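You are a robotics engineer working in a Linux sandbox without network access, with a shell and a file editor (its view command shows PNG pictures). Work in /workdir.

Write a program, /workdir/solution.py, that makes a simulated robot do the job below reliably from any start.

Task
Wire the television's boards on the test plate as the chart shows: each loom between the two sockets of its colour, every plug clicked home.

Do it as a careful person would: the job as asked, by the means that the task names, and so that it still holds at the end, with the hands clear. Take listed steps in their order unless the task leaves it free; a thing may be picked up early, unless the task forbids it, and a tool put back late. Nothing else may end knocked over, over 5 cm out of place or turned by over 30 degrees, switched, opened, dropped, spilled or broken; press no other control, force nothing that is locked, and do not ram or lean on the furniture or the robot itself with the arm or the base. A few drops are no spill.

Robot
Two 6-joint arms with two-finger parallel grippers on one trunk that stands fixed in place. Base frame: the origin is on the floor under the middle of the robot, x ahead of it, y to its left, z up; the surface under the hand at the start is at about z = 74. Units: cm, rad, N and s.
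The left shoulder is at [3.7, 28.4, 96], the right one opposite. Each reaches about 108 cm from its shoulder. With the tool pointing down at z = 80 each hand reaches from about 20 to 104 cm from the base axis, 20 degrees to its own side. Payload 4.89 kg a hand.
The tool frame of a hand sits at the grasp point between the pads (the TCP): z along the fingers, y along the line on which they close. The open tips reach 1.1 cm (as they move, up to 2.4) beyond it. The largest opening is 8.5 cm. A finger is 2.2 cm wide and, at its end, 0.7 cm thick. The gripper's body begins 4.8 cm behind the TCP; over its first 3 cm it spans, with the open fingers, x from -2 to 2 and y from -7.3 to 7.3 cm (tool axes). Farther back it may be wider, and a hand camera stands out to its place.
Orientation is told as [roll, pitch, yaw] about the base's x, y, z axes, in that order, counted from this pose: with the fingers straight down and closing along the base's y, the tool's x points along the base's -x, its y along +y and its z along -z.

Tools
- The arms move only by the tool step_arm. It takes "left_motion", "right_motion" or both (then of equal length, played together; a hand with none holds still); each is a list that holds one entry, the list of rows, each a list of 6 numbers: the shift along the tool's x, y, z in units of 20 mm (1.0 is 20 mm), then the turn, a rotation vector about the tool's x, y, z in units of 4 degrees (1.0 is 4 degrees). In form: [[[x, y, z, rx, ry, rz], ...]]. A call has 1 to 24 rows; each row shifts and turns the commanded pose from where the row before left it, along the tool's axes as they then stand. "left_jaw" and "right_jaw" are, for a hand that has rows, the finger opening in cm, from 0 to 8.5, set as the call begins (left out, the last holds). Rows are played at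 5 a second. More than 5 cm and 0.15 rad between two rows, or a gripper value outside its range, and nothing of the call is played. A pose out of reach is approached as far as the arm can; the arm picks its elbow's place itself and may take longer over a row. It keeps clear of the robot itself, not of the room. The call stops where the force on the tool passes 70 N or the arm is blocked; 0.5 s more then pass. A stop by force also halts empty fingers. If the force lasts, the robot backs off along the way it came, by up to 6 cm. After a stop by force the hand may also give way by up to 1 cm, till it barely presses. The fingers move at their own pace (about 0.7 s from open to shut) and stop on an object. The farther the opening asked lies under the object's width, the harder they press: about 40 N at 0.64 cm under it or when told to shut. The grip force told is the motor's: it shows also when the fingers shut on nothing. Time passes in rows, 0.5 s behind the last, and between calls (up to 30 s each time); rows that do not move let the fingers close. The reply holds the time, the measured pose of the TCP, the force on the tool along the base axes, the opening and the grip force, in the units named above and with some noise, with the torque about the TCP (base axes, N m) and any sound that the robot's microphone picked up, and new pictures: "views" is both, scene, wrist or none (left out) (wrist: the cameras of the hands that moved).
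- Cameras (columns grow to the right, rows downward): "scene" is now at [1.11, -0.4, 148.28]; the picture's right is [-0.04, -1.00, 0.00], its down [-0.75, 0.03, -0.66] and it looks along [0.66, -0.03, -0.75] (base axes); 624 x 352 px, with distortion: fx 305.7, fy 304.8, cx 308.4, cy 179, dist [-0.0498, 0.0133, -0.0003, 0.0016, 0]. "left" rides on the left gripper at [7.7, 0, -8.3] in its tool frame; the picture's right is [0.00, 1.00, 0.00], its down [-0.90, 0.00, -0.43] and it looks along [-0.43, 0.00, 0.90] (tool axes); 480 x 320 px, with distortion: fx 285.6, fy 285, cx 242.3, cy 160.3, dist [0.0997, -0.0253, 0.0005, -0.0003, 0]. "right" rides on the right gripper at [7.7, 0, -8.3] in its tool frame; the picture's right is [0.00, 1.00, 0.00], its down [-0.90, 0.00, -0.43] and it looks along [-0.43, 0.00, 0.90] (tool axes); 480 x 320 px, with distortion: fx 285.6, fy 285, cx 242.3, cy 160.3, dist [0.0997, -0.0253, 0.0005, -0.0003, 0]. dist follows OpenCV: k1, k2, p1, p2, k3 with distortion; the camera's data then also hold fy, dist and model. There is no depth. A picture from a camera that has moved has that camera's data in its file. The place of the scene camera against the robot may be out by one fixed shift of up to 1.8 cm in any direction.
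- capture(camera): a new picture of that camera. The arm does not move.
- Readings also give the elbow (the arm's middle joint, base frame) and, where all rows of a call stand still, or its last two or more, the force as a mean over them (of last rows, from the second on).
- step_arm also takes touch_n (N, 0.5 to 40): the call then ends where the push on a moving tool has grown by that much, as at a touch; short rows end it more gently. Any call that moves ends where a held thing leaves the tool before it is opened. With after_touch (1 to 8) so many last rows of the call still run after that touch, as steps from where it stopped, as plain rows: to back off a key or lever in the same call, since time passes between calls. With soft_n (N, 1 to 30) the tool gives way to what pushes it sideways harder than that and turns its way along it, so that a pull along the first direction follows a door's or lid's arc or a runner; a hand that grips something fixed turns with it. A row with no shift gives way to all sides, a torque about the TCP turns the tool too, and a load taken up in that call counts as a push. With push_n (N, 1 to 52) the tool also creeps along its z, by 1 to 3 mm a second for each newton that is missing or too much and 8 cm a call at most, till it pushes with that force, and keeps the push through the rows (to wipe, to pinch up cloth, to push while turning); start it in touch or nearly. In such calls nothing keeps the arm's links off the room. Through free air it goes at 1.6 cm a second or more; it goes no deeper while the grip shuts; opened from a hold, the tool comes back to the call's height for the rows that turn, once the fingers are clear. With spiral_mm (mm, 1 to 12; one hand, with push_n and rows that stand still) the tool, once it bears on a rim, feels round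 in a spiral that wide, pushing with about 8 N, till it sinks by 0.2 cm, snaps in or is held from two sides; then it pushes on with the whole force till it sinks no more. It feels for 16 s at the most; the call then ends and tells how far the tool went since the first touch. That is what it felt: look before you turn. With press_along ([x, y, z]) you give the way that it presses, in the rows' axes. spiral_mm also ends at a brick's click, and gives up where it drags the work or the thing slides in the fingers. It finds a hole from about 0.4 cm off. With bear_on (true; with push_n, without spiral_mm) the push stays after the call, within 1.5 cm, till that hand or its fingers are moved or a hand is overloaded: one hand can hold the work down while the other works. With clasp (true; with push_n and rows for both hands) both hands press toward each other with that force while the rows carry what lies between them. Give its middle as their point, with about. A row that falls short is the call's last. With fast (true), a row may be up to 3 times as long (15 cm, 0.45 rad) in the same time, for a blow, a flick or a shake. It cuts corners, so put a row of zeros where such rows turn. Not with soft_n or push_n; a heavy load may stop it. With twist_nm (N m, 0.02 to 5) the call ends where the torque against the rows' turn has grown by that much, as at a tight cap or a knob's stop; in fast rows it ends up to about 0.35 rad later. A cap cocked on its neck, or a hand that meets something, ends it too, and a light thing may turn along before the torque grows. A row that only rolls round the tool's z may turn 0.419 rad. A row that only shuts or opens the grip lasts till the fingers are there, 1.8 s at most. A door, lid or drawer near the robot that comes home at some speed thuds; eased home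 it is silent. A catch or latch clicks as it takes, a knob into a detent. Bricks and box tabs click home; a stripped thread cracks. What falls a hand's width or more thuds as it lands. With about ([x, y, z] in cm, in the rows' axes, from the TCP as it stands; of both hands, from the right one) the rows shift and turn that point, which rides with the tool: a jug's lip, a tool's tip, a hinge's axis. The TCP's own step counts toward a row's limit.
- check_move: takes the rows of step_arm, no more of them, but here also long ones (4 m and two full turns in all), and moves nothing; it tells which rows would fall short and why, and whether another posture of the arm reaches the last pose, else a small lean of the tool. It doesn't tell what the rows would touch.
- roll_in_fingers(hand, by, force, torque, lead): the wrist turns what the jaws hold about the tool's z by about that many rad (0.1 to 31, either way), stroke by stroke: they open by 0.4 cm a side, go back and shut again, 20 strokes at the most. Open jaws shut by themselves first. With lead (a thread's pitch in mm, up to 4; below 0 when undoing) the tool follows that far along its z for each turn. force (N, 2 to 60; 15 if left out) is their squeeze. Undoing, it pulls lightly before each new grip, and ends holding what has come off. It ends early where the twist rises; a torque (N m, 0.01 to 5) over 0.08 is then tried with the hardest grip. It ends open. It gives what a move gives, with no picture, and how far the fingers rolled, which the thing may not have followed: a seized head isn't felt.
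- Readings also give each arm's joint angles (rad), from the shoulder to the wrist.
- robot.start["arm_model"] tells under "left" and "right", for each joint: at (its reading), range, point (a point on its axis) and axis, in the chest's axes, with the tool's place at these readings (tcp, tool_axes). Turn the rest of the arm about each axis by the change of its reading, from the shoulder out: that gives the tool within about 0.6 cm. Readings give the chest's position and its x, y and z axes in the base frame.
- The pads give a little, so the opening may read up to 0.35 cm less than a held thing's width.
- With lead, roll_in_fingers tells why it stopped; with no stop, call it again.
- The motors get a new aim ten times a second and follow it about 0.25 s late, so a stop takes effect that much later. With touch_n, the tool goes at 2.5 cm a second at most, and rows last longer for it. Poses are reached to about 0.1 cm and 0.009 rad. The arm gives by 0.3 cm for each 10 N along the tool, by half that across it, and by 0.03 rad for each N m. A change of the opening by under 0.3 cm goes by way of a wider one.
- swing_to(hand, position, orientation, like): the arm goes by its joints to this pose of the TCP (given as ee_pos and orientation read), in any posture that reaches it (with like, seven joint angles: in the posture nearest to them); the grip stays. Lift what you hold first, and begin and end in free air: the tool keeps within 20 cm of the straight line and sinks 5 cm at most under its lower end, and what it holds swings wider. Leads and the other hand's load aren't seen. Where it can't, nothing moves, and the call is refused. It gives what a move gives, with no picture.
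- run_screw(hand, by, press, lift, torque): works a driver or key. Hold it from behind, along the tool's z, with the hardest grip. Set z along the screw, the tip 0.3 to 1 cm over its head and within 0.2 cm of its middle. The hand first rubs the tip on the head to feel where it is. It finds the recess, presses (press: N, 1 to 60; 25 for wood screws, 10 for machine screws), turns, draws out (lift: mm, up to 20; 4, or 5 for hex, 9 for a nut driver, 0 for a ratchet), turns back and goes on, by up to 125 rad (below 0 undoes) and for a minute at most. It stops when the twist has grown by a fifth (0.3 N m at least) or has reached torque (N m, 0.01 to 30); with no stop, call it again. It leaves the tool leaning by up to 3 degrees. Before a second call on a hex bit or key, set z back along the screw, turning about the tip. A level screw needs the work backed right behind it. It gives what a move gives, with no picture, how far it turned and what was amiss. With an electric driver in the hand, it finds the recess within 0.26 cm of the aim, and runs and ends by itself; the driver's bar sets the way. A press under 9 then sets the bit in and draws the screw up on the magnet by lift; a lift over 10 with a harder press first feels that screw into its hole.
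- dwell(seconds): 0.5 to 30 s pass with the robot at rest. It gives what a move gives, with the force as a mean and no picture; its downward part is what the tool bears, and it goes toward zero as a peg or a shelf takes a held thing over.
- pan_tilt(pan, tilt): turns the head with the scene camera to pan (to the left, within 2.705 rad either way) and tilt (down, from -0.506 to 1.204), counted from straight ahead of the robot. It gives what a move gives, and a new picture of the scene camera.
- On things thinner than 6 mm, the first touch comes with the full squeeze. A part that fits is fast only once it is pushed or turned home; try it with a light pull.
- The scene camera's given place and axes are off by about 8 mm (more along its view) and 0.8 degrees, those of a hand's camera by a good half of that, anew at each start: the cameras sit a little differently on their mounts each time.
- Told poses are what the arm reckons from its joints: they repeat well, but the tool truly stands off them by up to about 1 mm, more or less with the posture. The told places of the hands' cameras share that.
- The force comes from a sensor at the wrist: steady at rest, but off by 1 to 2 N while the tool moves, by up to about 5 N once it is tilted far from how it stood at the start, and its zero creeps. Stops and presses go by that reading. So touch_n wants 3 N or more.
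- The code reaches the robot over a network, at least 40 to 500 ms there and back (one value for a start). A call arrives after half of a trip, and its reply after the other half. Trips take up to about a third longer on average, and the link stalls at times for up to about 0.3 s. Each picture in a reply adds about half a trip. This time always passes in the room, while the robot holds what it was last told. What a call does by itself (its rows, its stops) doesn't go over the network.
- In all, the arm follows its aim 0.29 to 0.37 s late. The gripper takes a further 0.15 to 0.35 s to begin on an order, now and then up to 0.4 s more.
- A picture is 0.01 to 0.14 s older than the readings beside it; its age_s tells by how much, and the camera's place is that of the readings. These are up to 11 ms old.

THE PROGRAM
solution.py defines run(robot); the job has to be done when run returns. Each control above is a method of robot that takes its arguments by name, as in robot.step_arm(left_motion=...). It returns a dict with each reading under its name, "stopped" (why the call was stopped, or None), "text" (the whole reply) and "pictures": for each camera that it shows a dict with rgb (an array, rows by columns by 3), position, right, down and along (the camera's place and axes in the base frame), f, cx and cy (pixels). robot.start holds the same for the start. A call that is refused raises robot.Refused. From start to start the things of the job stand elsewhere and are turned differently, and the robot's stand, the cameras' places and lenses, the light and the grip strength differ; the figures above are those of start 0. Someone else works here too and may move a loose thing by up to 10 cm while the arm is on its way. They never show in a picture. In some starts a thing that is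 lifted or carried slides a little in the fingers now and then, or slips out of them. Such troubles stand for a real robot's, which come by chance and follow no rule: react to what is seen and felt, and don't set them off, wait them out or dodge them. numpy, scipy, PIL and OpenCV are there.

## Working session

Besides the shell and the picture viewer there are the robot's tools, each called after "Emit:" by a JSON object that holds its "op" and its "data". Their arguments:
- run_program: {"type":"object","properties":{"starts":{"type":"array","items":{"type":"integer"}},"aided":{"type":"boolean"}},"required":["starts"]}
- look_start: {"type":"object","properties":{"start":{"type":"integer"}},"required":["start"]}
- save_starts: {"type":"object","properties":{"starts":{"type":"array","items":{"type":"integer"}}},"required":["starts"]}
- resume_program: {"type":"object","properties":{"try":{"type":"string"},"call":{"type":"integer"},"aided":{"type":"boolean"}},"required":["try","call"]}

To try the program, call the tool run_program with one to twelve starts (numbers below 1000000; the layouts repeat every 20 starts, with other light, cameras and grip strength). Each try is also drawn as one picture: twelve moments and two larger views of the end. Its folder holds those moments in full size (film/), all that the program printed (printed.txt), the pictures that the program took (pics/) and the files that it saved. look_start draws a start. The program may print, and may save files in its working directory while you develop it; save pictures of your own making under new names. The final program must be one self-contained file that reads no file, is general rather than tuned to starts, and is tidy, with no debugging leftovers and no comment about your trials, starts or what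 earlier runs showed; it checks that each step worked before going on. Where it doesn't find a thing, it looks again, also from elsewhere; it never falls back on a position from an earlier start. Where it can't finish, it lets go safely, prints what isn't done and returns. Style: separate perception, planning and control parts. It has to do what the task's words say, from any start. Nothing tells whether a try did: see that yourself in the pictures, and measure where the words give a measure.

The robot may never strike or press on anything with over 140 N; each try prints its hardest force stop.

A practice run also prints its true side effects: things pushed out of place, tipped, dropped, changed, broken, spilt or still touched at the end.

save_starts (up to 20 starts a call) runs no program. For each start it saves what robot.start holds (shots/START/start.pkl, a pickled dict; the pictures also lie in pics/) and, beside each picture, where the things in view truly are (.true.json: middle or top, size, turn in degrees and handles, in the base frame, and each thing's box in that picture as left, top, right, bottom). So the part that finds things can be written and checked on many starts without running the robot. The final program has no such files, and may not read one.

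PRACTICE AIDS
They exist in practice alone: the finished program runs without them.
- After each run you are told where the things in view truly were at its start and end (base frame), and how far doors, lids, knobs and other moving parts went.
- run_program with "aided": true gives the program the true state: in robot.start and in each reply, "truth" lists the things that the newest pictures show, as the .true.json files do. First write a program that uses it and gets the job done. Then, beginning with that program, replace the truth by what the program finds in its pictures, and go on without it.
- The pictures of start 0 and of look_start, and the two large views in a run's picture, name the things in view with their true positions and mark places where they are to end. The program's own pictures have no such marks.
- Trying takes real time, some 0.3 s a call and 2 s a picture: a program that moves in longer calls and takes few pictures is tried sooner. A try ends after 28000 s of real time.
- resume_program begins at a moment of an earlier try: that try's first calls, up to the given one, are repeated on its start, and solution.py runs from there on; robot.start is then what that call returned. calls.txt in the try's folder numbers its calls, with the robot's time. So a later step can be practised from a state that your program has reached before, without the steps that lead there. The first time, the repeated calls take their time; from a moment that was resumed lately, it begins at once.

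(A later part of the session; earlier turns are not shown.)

```bash
cd /workdir; ls src; cat src/*job*.py 2>/dev/null | head -700
```

```text
a_head.py
b_plate.py
c_plug.py
e_plan.py
f_arm.py
g_job.py
# =============================================================================================
# THE JOB
# =============================================================================================

# Views of the sockets for the left hand, mirrored for the right: target, distance, yaw, lean.
SURVEY_VIEWS = (((0, 4, 2.5), 30, 0, 0), ((-4, 6, 2.5), 18, 0, 30),
                ((2, 6, 2.5), 19, -35, 0), ((0, 7, 2.5), 20, 90, -55))
# The spots, left of the plate, round which the table is looked over; mirrored for the right.
TABLE_SPOTS = ((-4, 28), (-20, 14), (8, 40))
LOOKING_JAW = 4.0
STEPS_PER_TURN, MOST_TURNS = 10, 12


class Bench:
    """What is known of the plate, the chart and the looms."""

    def __init__(self, plate, chart):
        self.survey, self.chart = Survey(plate), chart
        self.home = set()   # (colour, index) of the sockets with a plug clicked home
        self.lying = {}     # colour: the Loom, while neither plug is home
        self.loose = {}     # colour: the pose of the other plug, while one is home
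        self.sway = {}      # colour: the side to which its arch leans
        self.misses = []    # the tool poses of grasps that have failed

    @property
    def plate(self):
        return self.survey.plate

    def seat(self, colour, k):
        return seat_pose(self.plate, colour, k)

    def empty(self, colour):
        return [k for k in (0, 1) if (colour, k) not in self.home]

    def room(self, without=None):
        """All that is in the way, but for the loose parts of the loom `without`."""
        boxes = fixed_boxes(self.plate, self.chart)
        boxes += [plug_box(colour, self.seat(colour, k)) for colour, k in self.home]
        leads, arches = [], []
        for colour in SOCKETS:
            empty = self.empty(colour)
            if colour == without:
                continue
            if not empty:
                sway = 6 * self.sway.get(colour, 0) * self.plate.R[:, 1]
                arches.append(lead_between(self.seat(colour, 0), self.seat(colour, 1), sway))
            elif len(empty) == 1 and colour in self.loose:
                boxes.append(plug_box(colour, self.loose[colour]))
                arches.append(lead_between(self.seat(colour, 1 - empty[0]), self.loose[colour]))
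            elif colour in self.lying:
                boxes += [plug_box(colour, plug) for plug in self.lying[colour].plugs]
                leads.append(self.lying[colour].lead)
        return Room(self.plate.p[2], boxes, leads, arches, self.misses)


class Job:
    """The steps of the work.  Each checks itself and raises Trouble if it did not work."""

    def __init__(self, robot):
        self.robot, self.bench = robot, None
        readings = dict(robot.start)
        self.arms = {hand: Arm(robot, hand, readings) for hand in HANDS}
        self.models = {colour: PlugModel(colour) for colour in SOCKETS}
        self.worker = {colour: self.arm_for(pair[0][1]) for colour, pair in SOCKETS.items()}
        self.last_held = {}     # colour: where the loom was when it was last let go
        self.untangled = []     # the looms, once for each step that was taken to free them
        self.tried = {}         # colour: the places where its second plug has been set down anew

    def arm_for(self, side):
        return self.arms["left" if side > 0 else "right"]

    def both_arms(self, colour):
        return self.worker[colour], self.arm_for(-self.worker[colour].side)

    # ----- moving an empty hand -------------------------------------------------------------

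    def park(self, arm):
        spot = Pose(np.array([50, 56 * arm.side, TABLE_Z + 34]), TOOL_DOWN)
        if arm.aim.gap(spot)[0] > 1:
            arm.go_towards([raised(arm.aim, TABLE_Z + TRAVEL_HEIGHT + 4, arm.side), spot], jaw=WIDE_OPEN)

    def way_to(self, arm, goal, jaw):
        """Waypoints to a pose, once the other arm is out of the way."""
        self.park(self.arm_for(-arm.side))
        return self.bench.room().route(arm.aim, goal, max(jaw, arm.jaw), arm.side)

    def travel(self, arm, goal, jaw):
        arm.go(self.way_to(arm, goal, jaw), jaw=jaw, rest=2)

    def withdraw(self, arm, jaw, room=None):
        """Open the fingers and draw the hand back.  A wrist near its stop is then unwound, high up."""
        arm.set_jaw(jaw)
        arm.go_towards((room or self.bench.room()).way_out(arm.aim, jaw), step=1.2)
        if abs(arm.winding) > 2.4:
            high = raised(arm.aim, TABLE_Z + TRAVEL_HEIGHT, arm.side)
            arm.go_towards([high, high.nudged([0, 0, 0, 0, 0, -math.copysign(1.5, arm.winding)])])

    # ----- looking --------------------------------------------------------------------------

    def view(self, arm):
        return View(arm.picture(), self.bench.survey.mount[arm.hand])

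    def view_from(self, arm, pose, jaw=WIDE_OPEN):
        self.travel(arm, pose, jaw)
        return self.view(arm)

    def views_from(self, arm, poses, jaw):
        """Views from those of the poses that are in reach."""
        for pose in poses:
            if arm.reaches(self.way_to(arm, pose, jaw)):
                yield self.view_from(arm, pose, jaw)

    def find_bench(self):
        """Find the plate and the chart, then fix the plate and the hand cameras by the sockets."""
        for arm in self.arms.values():
            self.park(arm)
        pan, tilt = self.robot.start["head pan, tilt"]
        for to_left, down in ((0, 0), (0, -0.15), (0.4, 0), (-0.4, 0), (0, 0.2)):
            scene = View(self.robot.pan_tilt(pan=pan + to_left, tilt=min(tilt + down, 1.2))["pictures"]["scene"])
            plate = find_plate(scene)
            if plate:
                self.bench = Bench(plate, find_chart(scene, plate))
                if self.bench.chart:
                    break
        if not self.bench:
            raise Trouble("the test plate is nowhere to be seen")
        survey = self.bench.survey
        for arm in self.arms.values():
            for k, (target, distance, yaw, lean) in enumerate(SURVEY_VIEWS):
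                target = survey.plate.apply(np.multiply(target, [1, arm.side, 1]))
                view = self.view_from(arm, camera_pose(target, distance, tool_axes(yaw * arm.side, lean)))
                plate = align_plate(view, survey.plate, 7) if k == 0 else survey.plate
                if not survey.sightings:
                    survey.plate = plate
                survey.add(arm.hand, view, spot_mouths(view, plate, 0.9))
                survey.solve()
            if survey.count(arm.hand) < 2:
                raise Trouble(f"the {arm.hand} hand's camera does not make out the sockets")

    def look_over(self, arm, spot):
        """Note the looms that lie flat on the table round a spot on this arm's side of the plate."""
        bench = self.bench
        target = bench.plate.apply([spot[0], spot[1] * arm.side, PLUG_HALF_THICK])
        for view in self.views_from(arm, [camera_pose(target, 40, tool_axes(90 * arm.side, -25.5))], WIDE_OPEN):
            points = level_grid(Pose(target, bench.plate.R), np.arange(-32, 32, 0.3), np.arange(-24, 24, 0.3))
            points = points[view.shows(view.project(points), 8) & beside_plate(bench.plate, points)]
            if bench.chart:
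                points = points[~behind_chart(view, bench.plate @ bench.chart, points)]
            for colour in (colour for colour in SOCKETS if len(bench.empty(colour)) == 2):
                loom = find_loom(self.models[colour], view, clear_of_cloth([view], bench.plate, colour, points))
                known = bench.lying.get(colour)
                if loom and (not known or self.worker[colour] is arm or loom.merit > known.merit):
                    bench.lying[colour], self.worker[colour] = loom, arm

    def loose_plugs(self, colour, views, centre, reach):
        """Fits of this colour's loose plugs within `reach` of `centre`, the best first."""
        room, steps = self.bench.room(colour), np.arange(-reach, reach, 0.3)
        ground = Pose(np.append(centre[:2], room.table), np.eye(3))
        points = np.vstack([level_grid(ground, steps, steps, z).reshape(-1, 3) for z in np.arange(0.5, 6.5, 0.3)])
        points = clear_of_cloth(views, self.bench.plate, colour, points)
        fits = find_anyhow(self.models[colour], views, points, room.table, lambda places: room.box_gap(places) > 0.33)
        return [fit for fit in fits if fit[1] > FAIR_FIT]

    def look_closely(self, arm, colour, centre):
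        """The loose plug at about `centre`, or None, and the views that show it."""
        views = []
        for view in self.views_from(arm, viewpoints(self.bench.room(), centre, LOOKING_JAW), LOOKING_JAW):
            views.append(view)
            plug, score = max(self.loose_plugs(colour, views, centre, 4), default=(None, 0),
                              key=lambda fit: min(fit[1], SURE_FIT) - 0.01 * np.linalg.norm(fit[0].p - centre))
            if len(views) == 3 or score > SURE_FIT:
                return plug, views
        return None, views

    def search(self, arm, colour, centres, wanted):
        """Loose plugs in any attitude, sought from high up round one centre after another."""
        found = []
        for centre in centres:
            centre = np.append(centre[:2], self.bench.plate.p[2] + 2)
            poses = [camera_pose(centre, 35, tool_axes(yaw, 3)) for yaw in (-75, -25, 25, 75)]
            found += self.loose_plugs(colour, list(self.views_from(arm, poses, WIDE_OPEN)), centre, 15)
            found = distinct_fits(found)[:wanted]
            if len(found) == wanted and found[-1][1] > SURE_FIT:
                break
        if len(found) < wanted:
            raise Trouble("a plug is nowhere to be seen")
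        return [plug for plug, _ in found]

    def find_loose_loom(self, colour):
        """A loom that is not plugged in: looked for flat on the table, then anywhere and in any attitude."""
        bench, (arm, other_arm) = self.bench, self.both_arms(colour)
        before = bench.lying.pop(colour, None)
        centres = [self.last_held.pop(colour)] if colour in self.last_held else []
        looks = [(arm, TABLE_SPOTS[0])] if centres else itertools.product((arm, other_arm), TABLE_SPOTS)
        for look in looks:
            self.look_over(*look)
            if colour in bench.lying:
                return bench.lying[colour]
        centres += [before.plugs[0].p] if before else []
        centres += [bench.plate.apply([x, y * arm.side, 0]) for y in (5, 30) for x in (-14, 10)]
        plugs = self.search(arm, colour, centres, 2)
        bench.lying[colour], self.last_held[colour] = Loom(tuple(plugs), lead_between(*plugs), FAIR_FIT), plugs[0].p
        return bench.lying[colour]

    def inspect(self):
        """Look at the wired sockets; those without a plug down in them no longer count as done."""
        bench = self.bench
        for arm in self.arms.values():
            arm.heard.clear()
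            sockets = [(colour, k) for colour, k in bench.home if SOCKETS[colour][0][1] * arm.side > 0]
            target = bench.plate.apply([0, 8 * arm.side, 3])
            poses = [camera_pose(target, 33, tool_axes(yaw, 12)) for yaw in (-20, 20)] if sockets else []
            views = list(self.views_from(arm, poses, WIDE_OPEN))
            mouths = set().union(*(spot_mouths(view, bench.plate, 0.4, sockets) for view in views))
            for colour, k in sockets:
                seat = bench.seat(colour, k)
                heights = [height_in_socket(self.models[colour], view, seat)[0] for view in views]
                if (colour, k) in mouths or min(heights, default=0) > 0.35:
                    bench.home.remove((colour, k))
                    bench.loose[colour], self.last_held[colour] = seat.shifted(0.7 * Z), seat.p

    # ----- handling -------------------------------------------------------------------------

    def close_on(self, arm, plug, grasp):
        """Go to the start of the run-up, unless the hand is about there, and take a plug.

        A touch counts only if it is felt twice.  Fingers that meet the table early go on along it.
        """
        tool = plug @ grasp.hold
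        try:
            if not arm.aim.near(backed(tool), 4, 0.5):
                self.travel(arm, backed(tool), grasp.jaw)
            arm.go([backed(tool, 1.5)], step=1.5, jaw=grasp.jaw, rest=2)
            touches = all(arm.pose.gap(tool)[0] > 0.3 and arm.creep_to(tool) for _ in range(2))
            if touches and arm.pose.p[2] < tool.p[2] + 0.35 and arm.pose.gap(tool)[0] > 0.3:
                arm.creep_to(at_height(tool, arm.pose.p[2] + 0.03))
            if arm.pose.gap(tool)[0] > 0.45:
                raise Trouble("the fingers met something short of the plug")
            arm.grip(grasp.width)
        except Trouble:
            self.bench.misses.append(tool)
            raise

    def press_home(self, arm, colour, k, held, spiral_mm):
        """Press the held plug down.  It is home if it clicks, or is both felt and seen to be at its seat."""
        seat = self.bench.seat(colour, k)
        if not arm.press_down(spiral_mm):
            height, score = height_in_socket(self.models[colour], self.view(arm), seat)
            if height > 0.12 or score < FAIR_FIT or (arm.pose @ held).p[2] > seat.p[2] + 0.15:
                return False
        self.bench.home.add((colour, k))
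        return True

    def plug_in(self, arm, colour, k, grasp):
        """Click the held plug, which hangs over its socket, home."""
        model, seat, held = self.models[colour], self.bench.seat(colour, k), grasp.hold.inverse()
        spread = HELD_SPREAD if abs(held.R[1, 1]) > 0.5 else HELD_BY_FACES_SPREAD
        for spiral_mm, ahead in ((4, 0), (6, 0), (6, 0.3), (6, -0.3)):
            arm.go([seat.shifted(HOVER * Z) @ held.inverse()], step=1, rest=2)
            if not arm.held_width:
                raise Trouble("the plug has slipped out of the fingers")
            seen, score = model.refine([self.view(arm)], arm.pose @ held, spread)
            if score > FAIR_FIT:
                held = arm.pose.inverse() @ seen
            arm.go([seat.shifted(0.9 * Z + ahead * X) @ held.inverse()], step=1, rest=2)
            if self.press_home(arm, colour, k, held, spiral_mm):
                return
        raise Trouble("the plug does not click home")

    def shift_plug(self, colour, views, room, moves):
        """Move a plug by its lead, in the best way that either arm can follow.  Returns where to."""
        lead, refused = trace_lead(views, colour, moves[0].start, 5.0), []
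        for grasp, path in shift_plans(room, lead, moves):
            tools = [pose @ grasp.hold for pose in path]
            if any(tools[0].gap(first)[1] + tools[-1].gap(last)[1] < 0.2 for first, *_, last in refused):
                continue
            for arm in self.both_arms(colour):
                if arm.reaches(self.way_to(arm, backed(tools[0]), grasp.jaw) + tools):
                    self.travel(arm, backed(tools[0]), grasp.jaw)
                    self.close_on(arm, path[0], grasp)
                    arm.go(tools[1:3] + [tools[3].shifted(Z)], step=1.0, angle=0.08, rest=2)
                    arm.creep_to(tools[3])
                    self.withdraw(arm, grasp.jaw + 0.4, room)
                    return path[-1]
            refused.append(tools)
        raise Trouble("the plug lies where neither it nor its lead can be taken")

    def lay_ready(self, arm, colour, plugs, stand):
        """Move a loom that cannot be taken as it lies, plug by plug, to a free place on the table."""
        bench, refused = self.bench, []
        room = bench.room(colour)
        for goals, (grasp, rise) in lying_places(room, bench.plate, colour, *plugs, stand):
            due = [k for k in (0, 1) if not plugs[k].near(goals[k], 0.6, 0.2)]
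            if not due or any(goals[0].near(place, 3, 0.2) for place in refused):
                continue
            outwards = 1.5 * unit((goals[0].p - SHOULDER * [1, arm.side, 1]) * [1, 1, 0])
            tools = [pose @ grasp.hold for pose in [goals[0].shifted(outwards), goals[0].shifted(-outwards), *rise]]
            if arm.reaches(self.way_to(arm, backed(tools[0]), grasp.jaw) + tools):
                break
            refused.append(goals[0])
        else:
            raise Trouble("there is no free place to take the loom from")
        plugs = list(plugs)
        for k in sorted(due, key=lambda k: -np.linalg.norm(goals[k].p - plugs[1 - k].p)):
            plug, views = self.look_closely(arm, colour, plugs[k].p)
            if not plug or np.linalg.norm(plug.p - plugs[1 - k].p) < 1:
                return
            on_plate = room.box_gap(lead_between(plug, plugs[1 - k]) * [1, 1, 0] + room.table * Z).min() < -0.3
            moves = [Move(start, goals[k], TRAVEL_HEIGHT * on_plate, start.gap(goals[k])[1])
                     for start in faces(plug, goals[k])]
            self.last_held[colour] = goals[k].p
            plugs[k] = self.shift_plug(colour, views, room.plus([plug_box(colour, plugs[1 - k])]), moves)

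    def untangle(self, arm, colour):
        """If another lead lies over this loom's, unhook the two or else wire the other first.  Returns whether so."""
        bench, loom = self.bench, self.bench.lying[colour]
        for other in (other for other in bench.lying if other != colour and len(bench.empty(other)) == 2):
            other_lead = bench.lying[other].lead
            found = overlaps(loom.view, {colour: loom.lead, other: other_lead}) if loom.view else []
            under = [k for k, on_top in found if not on_top]
            if not under or self.untangled.count(colour) == 3:
                continue
            self.untangled.append(colour)
            end = 0 if found[0][1] else -1
            if found[end][1]:
                plug, views = self.look_closely(arm, colour, loom.plugs[end].p)
                room = bench.room(colour).plus([plug_box(colour, loom.plugs[~end])])
                moves = plug and unhooking_moves(room, face_up(plug), loom.lead[under[end]], other_lead)
                if moves:
                    self.shift_plug(colour, views, room, moves)
            else:
                self.wire(other)
            return True
        return False

    def plan_first(self, arm, colour, plug, twin, stand):
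        """(grasp, tool poses that stand the loom up, tool poses that carry it), all in reach; or None."""
        room, seat = self.bench.room(colour), self.bench.seat(colour, 0)
        if not lies_ready(plug, twin, room.table):
            return None
        for grasp, rise in pick_plans(room, colour, plug, twin, seat):
            tool = plug @ grasp.hold
            way_in = self.way_to(arm, backed(tool), grasp.jaw) + [tool]
            routes = carry_routes(room, rise[-1], seat, stand, grasp)
            rise = [pose @ grasp.hold for pose in rise]
            for route in routes[:4] if arm.reaches(way_in + rise) else ():
                route = [pose @ grasp.hold for pose in route]
                if arm.reaches(way_in + rise + route):
                    return grasp, rise, route
        return None

    def first_plug(self, colour):
        """Take a loom from the table, stand one plug beside the far socket and click the other into it."""
        bench, model = self.bench, self.models[colour]
        loom = self.find_loose_loom(colour)
        arm, room, seat = self.worker[colour], bench.room(colour), bench.seat(colour, 0)
        if self.untangle(arm, colour):
            return
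        stand = choose_stand(room, colour, seat, bench.seat(colour, 1))
        plug, twin = lead_plug(loom.plugs, stand)
        plan = self.plan_first(arm, colour, plug, twin, stand)
        if plan:
            view = self.view_from(arm, backed(plug @ plan[0].hold), 6.0)
            (plug, score), (twin, _) = (model.refine([view], pose, LYING_SPREAD) for pose in (plug, twin))
            plug = plug if score > FAIR_FIT else self.look_closely(arm, colour, plug.p)[0]
            if not plug:
                raise Trouble("the loom is no longer where it was")
            plug = face_up(plug)
            plan = self.plan_first(arm, colour, plug, twin, stand)
        if not plan:
            self.lay_ready(arm, colour, (plug, twin), stand)
            return
        grasp, rise, route = plan
        try:
            self.close_on(arm, plug, grasp)
            arm.go(rise[:2], step=1.0, angle=0.08)
            arm.go(rise[2:] + route[:3], step=2.0, angle=0.08, rest=5)
            arm.go(route[3:], step=1.0)
            self.plug_in(arm, colour, 0, grasp)
        finally:
            self.last_held[colour] = arm.aim.p
        bench.loose[colour], bench.sway[colour] = stand_pose(room, colour, seat, stand), math.copysign(1, stand[1])
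        self.withdraw(arm, grasp.jaw)

    def plan_second(self, colour, plug, seat):
        """(arm, the plug's pose as it is taken, grasp, tool poses to over the socket), all in reach; or None."""
        room = self.bench.room(colour)
        for pose, kind in ways_to_take(plug, seat):
            grasp = best_grasp(room, pose, seat, body_grasps(colour, kind))
            if grasp:
                tool, *route = (at @ grasp.hold for at in [pose] + fetch_route(room, pose, seat, grasp))
                for arm in self.both_arms(colour):
                    if arm.reaches(self.way_to(arm, backed(tool), grasp.jaw) + [tool] + route):
                        return arm, pose, grasp, route
        return None

    def set_down_anew(self, colour, views, plug, seated, seat):
        """Stand up or lay aside a second plug that cannot be taken; by preference where it has not been put before."""
        room, tried = self.bench.room(colour), self.tried.setdefault(colour, [])
        stand = stand_pose(room, colour, seated, choose_stand(room, colour, seated, seat))
        moves = [*standing_moves(plug, seated, stand), *itertools.islice(lying_moves(room, colour, plug, seated), 12)]
        moves = [replace(move, cost=move.cost + sum(math.dist(move.goal.p, p) < 1.5 for p in tried)) for move in moves]
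        own_lead = [lead_between(seated, plug)[:15]]
        own_lead += [lead_between(seated, stand, sway * X)[:24] for sway in (-4, 0, 4)]
        self.bench.loose[colour] = self.shift_plug(colour, views, room.plus(arches=own_lead), moves)
        tried.append(self.bench.loose[colour].p)

    def second_plug(self, colour):
        """Fetch a loom's loose plug and click it into the empty socket."""
        bench, model, arm = self.bench, self.models[colour], self.worker[colour]
        k = bench.empty(colour)[0]
        seat, seated = bench.seat(colour, k), bench.seat(colour, 1 - k)
        plug, views = self.look_closely(arm, colour, bench.loose[colour].p)
        if not plug:
            centres = [(seated.p + bench.loose[colour].p) / 2] + [seated.p + 14 * way for way in (-X, Y, -Y, X)]
            bench.loose[colour], = self.search(arm, colour, centres, 1)
            return
        bench.loose[colour] = plug
        plan = self.plan_second(colour, plug, seat)
        if plan:
            arm, pose, grasp, _ = plan
            views.append(self.view_from(arm, backed(pose @ grasp.hold), LOOKING_JAW))
            plug, score = model.refine(views if len(views) == 3 else model.clearest(views, plug), plug, NEAR_SPREAD)
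            if score < FAIR_FIT or model.shown(views[-1], plug) < NO_FIT:
                bench.misses.append(pose @ grasp.hold)
                raise Trouble("the second plug is no longer where it was")
            plan = self.plan_second(colour, plug, seat)
        if not plan:
            self.set_down_anew(colour, views, plug, seated, seat)
            return
        arm, plug, grasp, route = plan
        self.close_on(arm, plug, grasp)
        in_mouth = np.all(abs(seat.local(plug.p)) < [0.3, 0.3, 0.6])
        if not (in_mouth and self.press_home(arm, colour, k, grasp.hold.inverse(), 2)):
            arm.go(route, step=1.2, angle=0.08)
            self.plug_in(arm, colour, k, grasp)
        self.withdraw(arm, grasp.jaw)

    # ----- the order of the work ------------------------------------------------------------

    def let_go(self):
        """Put back what is held, higher up if it now hangs by its lead, and draw the hand away."""
        for arm in self.arms.values():
            with contextlib.suppress(Trouble):
                if arm.jaw == 0 and arm.opening > 0.2:
                    arm.retrace(0 if arm.held_width else 3.5)
            with contextlib.suppress(Trouble):
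                if arm.jaw == 0 or arm.aim.p[2] < TABLE_Z + 8:
                    self.withdraw(arm, arm.jaw or min(max(arm.opening + 1.0, 2.0), WIDE_OPEN))

    def attempt(self, step, *details):
        """Do a step.  If it fails, or a fit or a plan within it breaks down, say why and let go."""
        try:
            step(*details)
        except (Trouble, self.robot.Refused, ValueError, IndexError) as trouble:
            print(*details, trouble, sep=": ")
            self.let_go()

    def wire(self, colour):
        """Starting afresh, take the step that is due on a loom, again and again, till both its plugs are home."""
        self.bench.misses.clear()
        for _ in range(STEPS_PER_TURN):
            empty = self.bench.empty(colour)
            if empty:
                self.attempt(self.first_plug if len(empty) == 2 else self.second_plug, colour)

    def unwired(self):
        return [colour for colour in SOCKETS if not self.bench or self.bench.empty(colour)]

    def do(self):
        """Wire loom after loom.  One that comes out again goes first, one that fails goes last."""
        self.find_bench()
        queue = list(SOCKETS)
        for _ in range(MOST_TURNS):
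            colour = queue.pop(0)
            self.wire(colour)
            if self.bench.empty(colour):
                queue.append(colour)
            if not queue or any("pop" in sound for arm in self.arms.values() for sound in arm.heard):
                self.attempt(self.inspect)
                queue = [colour for colour in self.unwired() if colour not in queue] + queue
            if not queue:
                return

    def stand_back(self):
        self.let_go()
        for arm in self.arms.values():
            with contextlib.suppress(Trouble):
                self.park(arm)


def run(robot):
    job = Job(robot)
    try:
        job.attempt(job.do)
    finally:
        job.stand_back()
        unwired = job.unwired()
        print("Not done, the looms: " + ", ".join(unwired) if unwired else "All five looms are wired.")
```

```bash
cd /workdir; cat src/e_plan.py
```

```text
# =============================================================================================
# PLANNING
# =============================================================================================

TOOL_DOWN = np.diag([-1.0, 1.0, -1.0])
CAMERA_AT = np.array([7.7, 0.0, -8.3])
CAMERA_ALONG = unit([-0.43, 0.0, 0.90])
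OTHER_FACE = Pose(np.zeros(3), turn(math.pi * Z))  # a plug is the same from both faces
WIDE_OPEN = 8.5
RUN_UP = 7.0        # the straight way to a grasp, along the fingers
HOVER = 2.5         # a held plug waits this high over its seat
TRAVEL_HEIGHT = 24.0
SHOULDER, WRIST_BEHIND, EASY_REACH = np.array([3.7, 28.4, 96.0]), 24.2, 81.0

# Kinds of grasp: the fingers' slants, and their spin about the plug (degrees).
BY_SIDES, STEEPLY = ((48, 55, 62, 70), 0), ((35, 41), 0)
BY_FACES = ((38, 48, 62), 90), ((38, 48, 62), -90)

# Where a loom's second plug can be stood, from its first socket and along the plate's axes.
STANDS = {"blue": ((0.7, 8.3),), "green": ((0, -13.2),), "orange": ((0, -8.8),),
          "yellow": ((0, 8.5), (0, -8.0)), "red": ((-0.3, -9.0),)}
SPARE_STANDS = tuple(itertools.product((0, -3, 3, -6, 6), (-8.5, 8.5, -5.5, 5.5)))
# Seen from a plug that is held tongue-down, its twin hangs this far aside and below.
HANG_ASIDE, HANG_BELOW = 4.0, 13.6
ARCH_LIFT = 17.0    # a plug raised this high draws its fallen lead upright


def tool_axes(yaw, lean):
    """Tool axes with the fingers pointing down and, by `lean`, towards the heading `yaw` (degrees)."""
    return turn(math.radians(yaw) * Z) @ turn(-math.radians(lean) * Y) @ TOOL_DOWN


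def camera_pose(target, distance, axes):
    """The tool pose with these axes from which the hand camera looks at `target`."""
    return Pose(np.asarray(target, float) - axes @ (CAMERA_ALONG * distance + CAMERA_AT), axes)


def between(start, end, step=3.0, angle=0.12):
    """Evenly spaced poses from one pose (left out) to another."""
    distance, spin = start.gap(end)
    count = max(1, math.ceil(distance / step), math.ceil(spin / angle))
    return [start.towards(end, (k + 1) / count) for k in range(count)]


def along(poses, step=3.0, angle=0.25):
    return poses[:1] + [pose for a, b in zip(poses, poses[1:]) for pose in between(a, b, step, angle)]


def backed(tool, by=RUN_UP):
    return tool.shifted(-by * tool.R[:, 2])


def at_height(pose, z):
    return pose.shifted((z - pose.p[2]) * Z)


def raised(tool, z, side):
    """A tool pose at least this high, drawn towards the robot if the arm on that side would have to stretch."""
    tool = at_height(tool, max(tool.p[2], z))
    ahead, aside, up = backed(tool, WRIST_BEHIND).p - SHOULDER * [1, side, 1]
    return tool.shifted(-np.clip(ahead - math.sqrt(max(EASY_REACH ** 2 - aside ** 2 - up ** 2, 0)), 0, 15) * X)


def finger_reach(opening):
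    """How far the fingertips stand beyond the TCP."""
    return 2.44 - 1.32 * ((opening - 1.5) / 7) ** 2


@functools.lru_cache(maxsize=None)
def hand_shape(opening):
    """The hand as balls in the tool frame, one a row: x, y, z, radius."""
    tip, gap = finger_reach(opening), opening / 2
    balls = [(0, 0, z, 3.9) for z in (-9, -12.5, -16, -19)] + [(0, 0, -23.8, 4.6)]
    balls += [(8.0, 0, -9.5, 2.1), (5.0, 0, -10, 1.2), (-5.0, 0, -8.5, 2.2)]  # camera, its stalk, the block opposite
    for sign in (-1, 1):
        balls += [(0, sign * (gap + 1.5), -3.8, 2), (0, sign * 4.9, -6.5, 2)]
        for back, x, y in itertools.product((0, 0.4, 0.9, 1.6, 2.6), np.linspace(-1.1, 1.1, 5), (0, 0.4, 0.8)):
            balls.append((x, sign * (gap + y), tip - back, 0))
        for back, x in itertools.product((0.55, 1.0, 1.5, 2.1, 2.8, 3.5, 4.3, 5.1), (-0.9, 0, 0.9)):
            out = np.interp(back, (0.55, 1.8, 3.4, 5.1), (1.45, 1.8, 2.4, 3.1))
            balls.append((x, sign * (gap + out), tip - back, 0))
    return np.array(balls)


def box_in(frame, low, high):
    low, high = np.array(low, float), np.array(high, float)
    return Pose(frame.apply((low + high) / 2), frame.R), (high - low) / 2


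def plug_box(colour, plug):
    half = PLUG_WIDTH[colour] / 2
    return box_in(plug, (-PLUG_HALF_THICK, -half, PLUG_BACK), (PLUG_HALF_THICK, half, PLUG_TIP))


def lead_between(first, second, sway=np.zeros(3)):
    """Points along the curve that a lead takes between its two plugs."""
    ends = [plug.apply(PLUG_BACK * Z) for plug in (first, second)]
    pull = 0.72 * math.sqrt(max(LEAD_LENGTH ** 2 - np.sum((ends[0] - ends[1]) ** 2), 0)) - 0.4 * np.linalg.norm(sway)
    bends = [end - pull * plug.R[:, 2] + sway for end, plug in zip(ends, (first, second))]
    t = np.linspace(0, 1, 30)[:, None]
    return (1 - t) ** 3 * ends[0] + 3 * (1 - t) * t * ((1 - t) * bends[0] + t * bends[1]) + t ** 3 * ends[1]


def seat_pose(plate, colour, k):
    """Where a plug is when it is home in a socket."""
    return plate @ Pose(np.array(SOCKETS[colour][k]) + PLUG_FRONT * Z, plug_axes(-Z, -X))


def fixed_boxes(plate, chart):
    """The plate with all that stands on it, and the chart (or the strip where it may be)."""
    boxes = [box_in(plate, (x0, y0, -1), (x1, y1, top)) for x0, x1, y0, y1, top in PLATE_PARTS]
    for colour, _, mouth in all_sockets():
        half = np.array([SOCKET_HALF_THICK, PLUG_WIDTH[colour] / 2 + SOCKET_WALL, 0])
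        boxes.append(box_in(plate, mouth - half - 2 * Z, mouth + half))
    foot = plate @ (chart or plate_pose(PLATE_HALF[0] + 3, 0, 0, 0))
    half = CHART_HALF_WIDTH + (1 if chart else 12)
    boxes.append(box_in(foot.nudged([0, 0, 0, 0, CHART_LEAN, 0]), (-0.8, -half, -1), (14, half, CHART_LENGTH + 2)))
    return boxes


class Room:
    """What the hand keeps off: the table, boxes, lying leads, arched leads (which give way) and failed grasps."""

    def __init__(self, table, boxes, leads, arches, misses):
        self.table, self.boxes, self.leads, self.arches, self.misses = table, boxes, leads, arches, misses
        self.middles, self.axes, self.halves = map(np.array, zip(*((f.p, f.R, half) for f, half in self.boxes)))
        self.lead_tree, self.arch_tree = (cKDTree(np.vstack([[0, 0, -999], *lines])) for lines in (leads, arches))

    def plus(self, boxes=(), leads=(), arches=()):
        return Room(self.table, [*self.boxes, *boxes], [*self.leads, *leads], [*self.arches, *arches], self.misses)

    def misgiving(self, tool):
        """About 0.75 for each grasp like this that has failed, less for one from another side or a little away."""
        gaps = (backed(tool, -2).gap(backed(miss, -2)) for miss in self.misses)
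        return sum(math.exp(-distance ** 2) * (0.25 + 0.5 * math.exp(-4 * angle ** 2)) for distance, angle in gaps)

    def box_gap(self, points):
        """Each point's distance from the nearest box; below zero inside one."""
        over = abs(np.einsum("nbi,bij->nbj", points[:, None] - self.middles, self.axes)) - self.halves
        return (np.linalg.norm(np.maximum(over, 0), axis=-1) + np.minimum(over.max(-1), 0)).min(1)

    def table_gap(self, points):
        """The least distance of these points from the boxes and the lying leads."""
        return float(min(self.box_gap(points).min(), self.lead_tree.query(points)[0].min()))

    def gap(self, tools, opening):
        """The hand's least distance from firm things.  The table is well known and may just be touched."""
        shape = hand_shape(opening)
        points, radii = np.vstack([tool.apply(shape[:, :3]) for tool in tools]), np.tile(shape[:, 3], len(tools))
        gaps = np.minimum(self.box_gap(points), self.lead_tree.query(points)[0] - LEAD_RADIUS) - radii
        height = np.min(points[:, 2] - radii) - self.table
        return float(min(gaps.min(), 0.4 + min(height, 8 * height)))

    def arch_gaps(self, tools, opening):
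        shape = hand_shape(opening)
        return np.array([np.min(self.arch_tree.query(tool.apply(shape[:, :3]))[0] - shape[:, 3]) for tool in tools])

    def brush(self, tools, opening):
        """How much the hand comes among the arches on its way through these poses."""
        return float(np.maximum(1.5 - self.arch_gaps(tools, opening), 0).sum())

    def free(self, tools, opening, margin):
        return self.arch_gaps(tools, opening).min() > margin and self.gap(tools, opening) > margin

    def way_out(self, tool, opening):
        """Waypoints that draw the hand back.  From under an arch it first slips out low and sideways."""
        def trouble(way):
            tools, rising = along([tool] + way, 1.5)[2:], between(*([tool] + way)[-2:], 1.5)
            return (self.brush(rising, opening) + 0.1 * self.brush(tools, opening) + 0.3 * len(tools)
                    + 10 * max(0.5 - self.gap(tools, opening), 0))

        clear, well_clear = (tool.nudged(times * np.array([1.35, 0, -1.9, 0, 0, 0])) for times in (1, 2.5))
        beside = [clear.nudged([0, aside, 0, 0, 0, 0]) for aside in (-8, -5, 5, 8)]
        ways = [[backed(tool, RUN_UP + 2)], [well_clear, backed(well_clear, 5)]]
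        return min(ways + [[clear, out, backed(out)] for out in beside], key=trouble)

    def way_down(self, goal, opening, side):
        """Waypoints from on high to a pose.  Near an arch the hand comes down farther back and moves in level."""
        behind = goal.shifted(-8 * goal.R[:, 2] * [1, 1, 0])
        direct, roundabout = ([raised(way[0], self.table + TRAVEL_HEIGHT, side)] + way
                              for way in ([goal], [behind, goal]))
        gap = self.arch_gaps(along(direct, 1.5), opening).min()
        if (gap < 2.5 and self.free(along(roundabout[:2], 1.5), opening, max(gap, 0) + 1)
                and self.free(along(roundabout[1:], 1.5), opening, max(gap - 0.3, 0.3))):
            return roundabout
        return direct

    def route(self, start, goal, opening, side):
        """Waypoints for an empty hand: straight where that is free, else over the top."""
        if self.free(along([start, goal]), opening, 2.0):
            return [goal]
        return [raised(start, self.table + TRAVEL_HEIGHT, side)] + self.way_down(goal, opening, side)


@dataclass(frozen=True)
class Grasp:
    """The tool in the plug's frame, the width between the shut pads, and the play at each open one."""
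    hold: Pose
    width: float
    play: float
    cost: float

    @property
    def jaw(self):
        return round(self.width + 2 * self.play, 2)


def slanted(tip, slant, width, spin):
    """A hold across the plug's y, the fingers slanted from its face towards its tongue; then spun about its z."""
    sin, cos = math.sin(slant), math.cos(slant)
    axes = np.array([[sin, 0, -cos], [0, 1, 0], [cos, 0, sin]])
    hold = Pose(np.array(tip) - finger_reach(width) * axes[:, 2], axes)
    return Pose(np.zeros(3), turn(math.radians(spin) * Z)) @ hold


@functools.lru_cache(maxsize=None)
def body_grasps(colour, kind=BY_SIDES):
    """Grasps by a plug's narrow sides or, with a spin, by its faces; the best first.

    All leave the pads clear of the socket once the plug is home.
    """
    slants, spin = kind
    width, deep = (2 * PLUG_HALF_THICK, PLUG_WIDTH[colour] / 2) if spin else (PLUG_WIDTH[colour], PLUG_HALF_THICK)
    side = np.array(list(itertools.product(np.linspace(-0.9, 0.9, 10) * deep, [0], np.linspace(-1.3, 0.6, 20))))
    grasps = []
    for degrees, spare, out in itertools.product(slants, (0.4, 0.6, 0.85, 1.1),
                                                 (-0.5, -0.15, 0.2, 0.5) if spin else (0.25, 0.4, 0.48, 0.6)):
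        slant = math.radians(degrees)
        tip = (out, 0, PLUG_FRONT - spare - min((deep + SOCKET_WALL - out) / math.tan(slant), 1.1 * math.cos(slant)))
        on_pad = slanted(tip, slant, width, 0).local(side)
        covered = np.mean((abs(on_pad[:, 0]) < 1.1) & (on_pad[:, 2] < finger_reach(width)))
        for play in (0.65, 0.5, 0.35):
            cost = 0.85 * (0.6 - covered) + 0.008 * abs(degrees - 55) + 2 * (0.65 - play) ** 2
            grasps.append(Grasp(slanted(tip, slant, width, spin), width, play, cost))
    return sorted(grasps, key=lambda grasp: grasp.cost)


@functools.lru_cache(maxsize=None)
def lead_grasps(behind):
    """Pinches, from all sides, of a straight lead so far behind its plug.  Shallow ones by a pad's corner are poor."""
    grasps = []
    for degrees, spin, (deep, play, cost) in itertools.product(
            (0, 20, 35, 50), range(0, 360, 20),
            ((1.6, 0.9, 0), (0.9, 0.6, 0.15), (0.65, 0.55, 0.25), (0.4, 0.55, 0.35), (0.4, 0.35, 0.5))):
        slant = math.radians(degrees)
        tip = (1.1 * math.sin(slant) - deep, 0, PLUG_BACK - behind + 1 - 1.1 * math.cos(slant))
        hold = slanted(tip, slant, 2 * LEAD_RADIUS, spin)
        grasps.append(Grasp(hold, 2 * LEAD_RADIUS, play, cost + 0.2 * behind + 0.002 * degrees / deep ** 2))
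    return grasps


def pinch_places(plug, lead):
    """(distance behind the plug, the pose that the plug would have if its lead ran straight on from there)."""
    yield 1.3, plug
    for k in (4, 6):
        way = unit(lead[k - 1] - lead[k + 1])
        axes = plug_axes(way, unit(np.cross(np.cross(way, plug.R[:, 0]), way)))
        yield k * LEAD_STEP, Pose(lead[k] + (k * LEAD_STEP - PLUG_BACK) * way, axes)


def best_grasp(room, plug, goal, grasps):
    """The grasp with the best balance of room and firmness, both at `plug` and at `goal`; or None."""
    enough, best = 0.45, (-math.inf, None)
    for grasp in grasps:
        if enough - grasp.cost <= best[0]:
            break
        tool = plug @ grasp.hold
        gap, cost = room.gap([tool], grasp.jaw), grasp.cost + room.misgiving(tool)
        if gap > 0 and cost < grasp.cost + 1 and min(gap, enough) - cost > best[0]:
            gap = min(gap, room.gap([goal @ grasp.hold] + [backed(tool, by) for by in (1, 3, RUN_UP)], grasp.jaw))
            if gap > 0 and min(gap, enough) - cost > best[0]:
                best = (min(gap, enough) - cost, grasp)
    return best[1]


def stand_pose(room, colour, seat, stand):
    """A plug on its tongue at `stand` from a seat, let down onto what is there."""
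    pose = at_height(seat.nudged([-stand[0], stand[1], 0, 0, 0, 0]), room.table + PLUG_TIP)
    corners = np.array(list(itertools.product((-0.3, 0.3), PLUG_WIDTH[colour] * np.array([-0.4, 0, 0.4]), [PLUG_TIP])))
    while room.box_gap(pose.apply(corners)).min() < 0:
        pose = pose.shifted(0.1 * Z)
    return pose


def choose_stand(room, colour, seat, other_seat):
    """A place beside `seat` from which a standing plug can be taken to the other seat."""
    def hand_at(stand):
        plug = stand_pose(room, colour, seat, stand)
        grasp = plug.p[2] < seat.p[2] + 1 and best_grasp(room, plug, other_seat, body_grasps(colour))
        return grasp and [plug @ grasp.hold, backed(plug @ grasp.hold, 3)]

    for stand in STANDS[colour]:
        if hand_at(stand):
            return stand
    hands = {stand: hand_at(stand) for stand in SPARE_STANDS}
    return min((stand for stand in hands if hands[stand]), default=STANDS[colour][0],
               key=lambda stand: room.brush(hands[stand], 3.0) + 0.2 * math.dist(stand, STANDS[colour][0]))


def faces(plug, like):
    """The plug's two equal poses, the one whose face is nearer to `like`'s first."""
    return sorted((plug, plug @ OTHER_FACE), key=lambda pose: pose.gap(like)[1])


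def righted(plug):
    """A plug that stands askew, drawn as much more upright as the closing fingers will draw it."""
    lean = math.atan2(plug.R[2, 1], -plug.R[2, 2]) if plug.R[2, 2] < -0.7 else 0
    spin = turn(math.copysign(np.clip(abs(lean) - 0.17, 0, 0.21), lean) * X)
    return plug @ Pose(0.5 * (spin @ Z - Z), spin)


def ways_to_take(plug, seat):
    """Pairs of a second plug's pose and a kind of grasp, in the order of preference."""
    for pose in faces(plug, seat):
        yield righted(pose), BY_SIDES
        yield righted(pose), STEEPLY
        yield pose, BY_FACES[int(pose.R[2, 1] < 0)]


def face_up(plug):
    return plug if plug.R[2, 0] > 0 else plug @ OTHER_FACE


def lead_plug(plugs, stand):
    """A lying loom's plugs, first the one that, stood up, has its twin on the side of the stand."""
    first, second = map(face_up, plugs)
    aside = first.local(second.p)[1] - second.local(first.p)[1]
    return (first, second) if aside * stand[1] > 0 else (second, first)


def lies_ready(plug, twin, table):
    """Whether a loom lies on the table in a U, its plugs fairly flat and side by side."""
    _, aside, ahead = plug.local(twin.p)
    return (min(plug.R[2, 0], twin.R[2, 0]) > 0.7 and max(plug.p[2], twin.p[2]) < table + 1.5
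            and plug.R[:, 2] @ twin.R[:, 2] > 0.6 and 2.5 < abs(aside) < 9 and abs(ahead) < 3.5)


def stand_up(plug, twin, swing):
    """Plug poses that raise a lying loom's U upright, close to the table, and lift it.

    The U also swings about the twin, by `swing` degrees, so that the wrist comes towards the robot.
    """
    heading = unit(plug.R[:, 2] * [1, 1, 0])
    spin = turn(math.copysign(math.radians(swing), heading[1]) * Z)
    upright = Pose(twin.p + spin @ (plug.p - twin.p) + 2.5 * Z, spin @ plug_axes(-Z, heading))
    return [plug.shifted(1.5 * Z), upright, upright.shifted(16 * Z)]


def pick_plans(room, colour, plug, twin, seat, margin=0.5):
    """Ways to take a lying loom and stand it up, as (grasp, plug poses), the plainest first."""
    grasp = best_grasp(room.plus([plug_box(colour, twin)]), plug, seat, body_grasps(colour))
    for swing in (0, 15, 30, 45, 60) if grasp else ():
        rise = stand_up(plug, twin, swing)
        tools = along([pose @ grasp.hold for pose in rise])
        if room.free(tools, grasp.width, 0.3) and room.free(tools[4:], grasp.width, margin):
            yield grasp, rise


def carry_routes(room, start, seat, stand, grasp):
    """Plug poses from a lifted loom to over its first socket, setting the twin on its stand; the best first."""
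    side = math.copysign(1, stand[1])
    over = seat.shifted(seat.R @ [-stand[0], stand[1] - side * HANG_ASIDE, 0])
    landing = [over.shifted(16 * Z), over.shifted(3.5 * Z), seat.shifted(HOVER * Z)]
    hanging = np.array([[0, side * 4.7, below] for below in np.linspace(0, HANG_BELOW + PLUG_TIP, 6)])
    routes = []
    for height, inwards in itertools.product((23, 28, 34), (0, 7, 14)):
        top = room.table + height
        route = [start, at_height(start.shifted(-inwards * X), top), at_height(over, top)]
        poses = along(route)
        points = np.vstack([pose.apply(hanging) for pose in poses])
        gap = min(room.box_gap(points).min(), room.arch_tree.query(points)[0].min() - 2,
                  room.gap([pose @ grasp.hold for pose in poses], grasp.width))
        routes.append((0.02 * (height + inwards) - min(gap, 3.0), route[1:] + landing))
    return [route for _, route in sorted(routes, key=lambda entry: entry[0])]


def fetch_route(room, plug, seat, grasp):
    """Plug poses from where a loom's second plug stands to over its socket."""
    def trouble(route):
        poses = along(route, 1.5)
        tools = [pose @ grasp.hold for pose in poses]
        tips = np.array([pose.apply(PLUG_TIP * Z) for pose in poses])
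        gap = min(room.gap(tools, grasp.width), room.box_gap(tips).min())
        return room.brush(tools, grasp.width) + 0.05 * len(poses) + 10 * max(0.8 - gap, 0)

    routes = []
    for rise, back, share in itertools.product((0.5, 3, 6), (0, 2), (0, 0.6, 1)):
        top = max(seat.p[2] + HOVER, plug.p[2] + 1.5) + rise
        corner = seat.shifted(seat.R @ [back, share * seat.local(plug.p)[1], 0])
        routes.append([at_height(plug, top), at_height(corner, top), seat.shifted(HOVER * Z)])
    return min(routes, key=trouble)


@dataclass(frozen=True)
class Move:
    """A plug's move by its lead: from, to, how high over the table at least, and what speaks against it."""
    start: Pose
    goal: Pose
    height: float
    cost: float


def shift_plans(room, lead, moves):
    """Ways to make one of the moves, as (grasp, plug poses), the best first."""
    plans = []
    for move, behind, start in ((move, *place) for move in moves for place in pinch_places(move.start, lead)):
        top = max(start.p[2] + 1, move.goal.p[2] + 1, room.table + move.height)
        while room.box_gap(np.array([at_height(pose, top).p for pose in along([start, move.goal], 1.0)])).min() < 1.5:
            top += 0.5
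        path = [start, at_height(start, top), at_height(move.goal, top), move.goal]
        for grasp in lead_grasps(behind):
            ends = [start @ grasp.hold, move.goal @ grasp.hold]
            gap = room.gap(ends, grasp.jaw) if max(tool.R[2, 2] for tool in ends) < -0.45 else 0
            if gap <= 0:
                continue
            tools = along([backed(ends[0])] + [pose @ grasp.hold for pose in path] + [backed(ends[1])], 4, 0.5)
            awkward = sum(0.3 * abs(tool.R[2, 1]) + 0.3 * max(-tool.R[0, 2], 0) + 0.1 * tool.R[0, 0] for tool in ends)
            if room.gap(tools, grasp.jaw) > 0:
                hindrance = room.misgiving(ends[0]) + 0.05 * room.brush(tools, grasp.jaw) - min(gap, 0.6)
                plans.append((move.cost + grasp.cost + awkward + hindrance, grasp, path))
    return [plan[1:] for plan in sorted(plans, key=lambda plan: plan[0])]


def standing_moves(plug, seated, stand):
    """Moves that put a second plug back on its stand with the bend of its lead towards the seated plug."""
    side = math.copysign(1, stand.local(seated.p)[1])
    start = min(faces(plug, stand),
                key=lambda pose: pose.gap(stand)[1] - 0.25 * np.clip(side * pose.local(seated.p)[1], -4, 4))
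    return [Move(start, stand.nudged([0, 0, 0, 0, 0, spin]), ARCH_LIFT, abs(spin) / 3 + 2 * (1 + plug.R[2, 2]))
            for spin in (0, -0.45, 0.45)]


def lying_moves(room, colour, plug, seated):
    """Moves that lay a fallen second plug on a level place with room for the fingers, the shortest first."""
    if plug.R[2, 2] < -0.8:
        return
    heading = unit(plug.R[:, 2] * [1, 1, 0])
    start = Pose(plug.p, plug_axes(plug.R[:, 2], np.cross(plug.R[:, 2], unit(np.cross(Z, heading)))))
    half, steps, moves = PLUG_WIDTH[colour] / 2, np.arange(-9, 9.1, 0.75), []
    under = np.array(list(itertools.product([-PLUG_HALF_THICK - 0.1], (-half / 2, half / 2), (PLUG_BACK, PLUG_FRONT))))
    grasp = next(grasp for grasp in body_grasps(colour, STEEPLY) if grasp.play > 0.6)
    for x, y, level, spin in itertools.product(steps, steps, (0, PLATE_TOP, BOARD_Z), (0, -0.45, 0.45, -0.9, 0.9)):
        middle = np.append(plug.p[:2] + [x, y], room.table + level + PLUG_HALF_THICK)
        goal = Pose(middle, plug_axes(turn(spin * Z) @ heading, Z))
        moves.append(Move(start, goal, 0, 0.15 * math.hypot(x, y) + 0.4 * abs(spin)))
    for move in sorted(moves, key=lambda move: move.cost):
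        points, tool = move.goal.apply(under), move.goal @ grasp.hold
        borne = points[0, 2] < room.table or room.box_gap(points).max() < 0
        if (borne and room.box_gap(points + 0.6 * Z).min() > 0.4 and np.linalg.norm(move.goal.p - seated.p) < 15
                and min(room.gap([tool, backed(tool)], grasp.jaw + more) for more in (0, 1)) > 0):
            yield move


def unhooking_moves(room, plug, pivot, other_lead):
    """Moves that swing a lying plug about a point of its lead to the other side of another lead."""
    moves = []
    for spin in turn(np.outer(np.radians(np.arange(-70, 71, 4)), Z)):
        goal = Pose(pivot + spin @ (plug.p - pivot), spin @ plug.R)
        if len(crossings(np.array([plug.p, goal.p]), other_lead)) == 1:
            moves.append(Move(plug, goal, 2.0, -room.table_gap(goal.apply([-Z, Z]))))
    return sorted(moves, key=lambda move: move.cost)[:4]


def lying_places(room, plate, colour, plug, twin, stand):
    """Pairs of poses beside the plate to which a loom's plugs can be moved for picking; the nearest first."""
    aside = math.copysign(PLUG_WIDTH[colour] + 3.2, stand[1])
    side = math.copysign(1, plate.local(plug.p + twin.p - plate.p)[1])
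    pairs = []
    for x, y, heading in itertools.product(np.arange(-26, 21, 1.5), np.arange(22, 37, 1.5), range(45, 136, 15)):
        tongue = turn(-side * math.radians(heading) * Z) @ X
        first = plate @ Pose(np.array([x, side * y, PLUG_HALF_THICK]), plug_axes(tongue, Z))
        pairs.append((first, first.shifted(aside * first.R[:, 1])))
    if lies_ready(plug, plug.shifted(aside * plug.R[:, 1]), room.table):
        pairs.append((plug, plug.shifted(aside * plug.R[:, 1])))
    if lies_ready(twin, twin.shifted(aside * twin.R[:, 1]), room.table):
        pairs.append((twin.shifted(-aside * twin.R[:, 1]), twin))

    def effort(pair):
        return sum(np.linalg.norm(new.p - old.p) + 5 * np.linalg.norm(new.R[:, 2] - old.R[:, 2])
                   for new, old in zip(pair, (plug, twin)))

    for first, second in sorted(pairs, key=effort):
        middles, lead = np.array([first.p, second.p]), lead_between(first, second)
        if min(room.table_gap(middles) - 3.0, room.table_gap(lead) - 0.8) > 0:
            plan = next(pick_plans(room, colour, first, second, seat_pose(plate, colour, 0), 1.5), None)
            if plan:
                yield (first, second), plan


def viewpoints(room, target, opening):
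    """Free tool poses that show `target`: low and near ones first, each well apart from the one before."""
    options = []
    for yaw, (distance, lean) in itertools.product(range(-75, 76, 15), ((23, 30), (28, 20), (33, 5))):
        pose = camera_pose(target, distance, tool_axes(yaw, lean))
        if room.free([pose], opening, 1.5):
            options.append((0.1 * distance + 0.015 * abs(abs(yaw) - 25), pose))
    taken = []
    while options:
        def worth(option):
            sight = option[1].R @ CAMERA_ALONG
            apart = min((math.acos(min(1.0, sight @ other.R @ CAMERA_ALONG)) for other in taken), default=0)
            return 4 * min(apart, 0.8) - option[0]

        taken.append(options.pop(max(range(len(options)), key=lambda k: worth(options[k])))[1])
        yield taken[-1]
```

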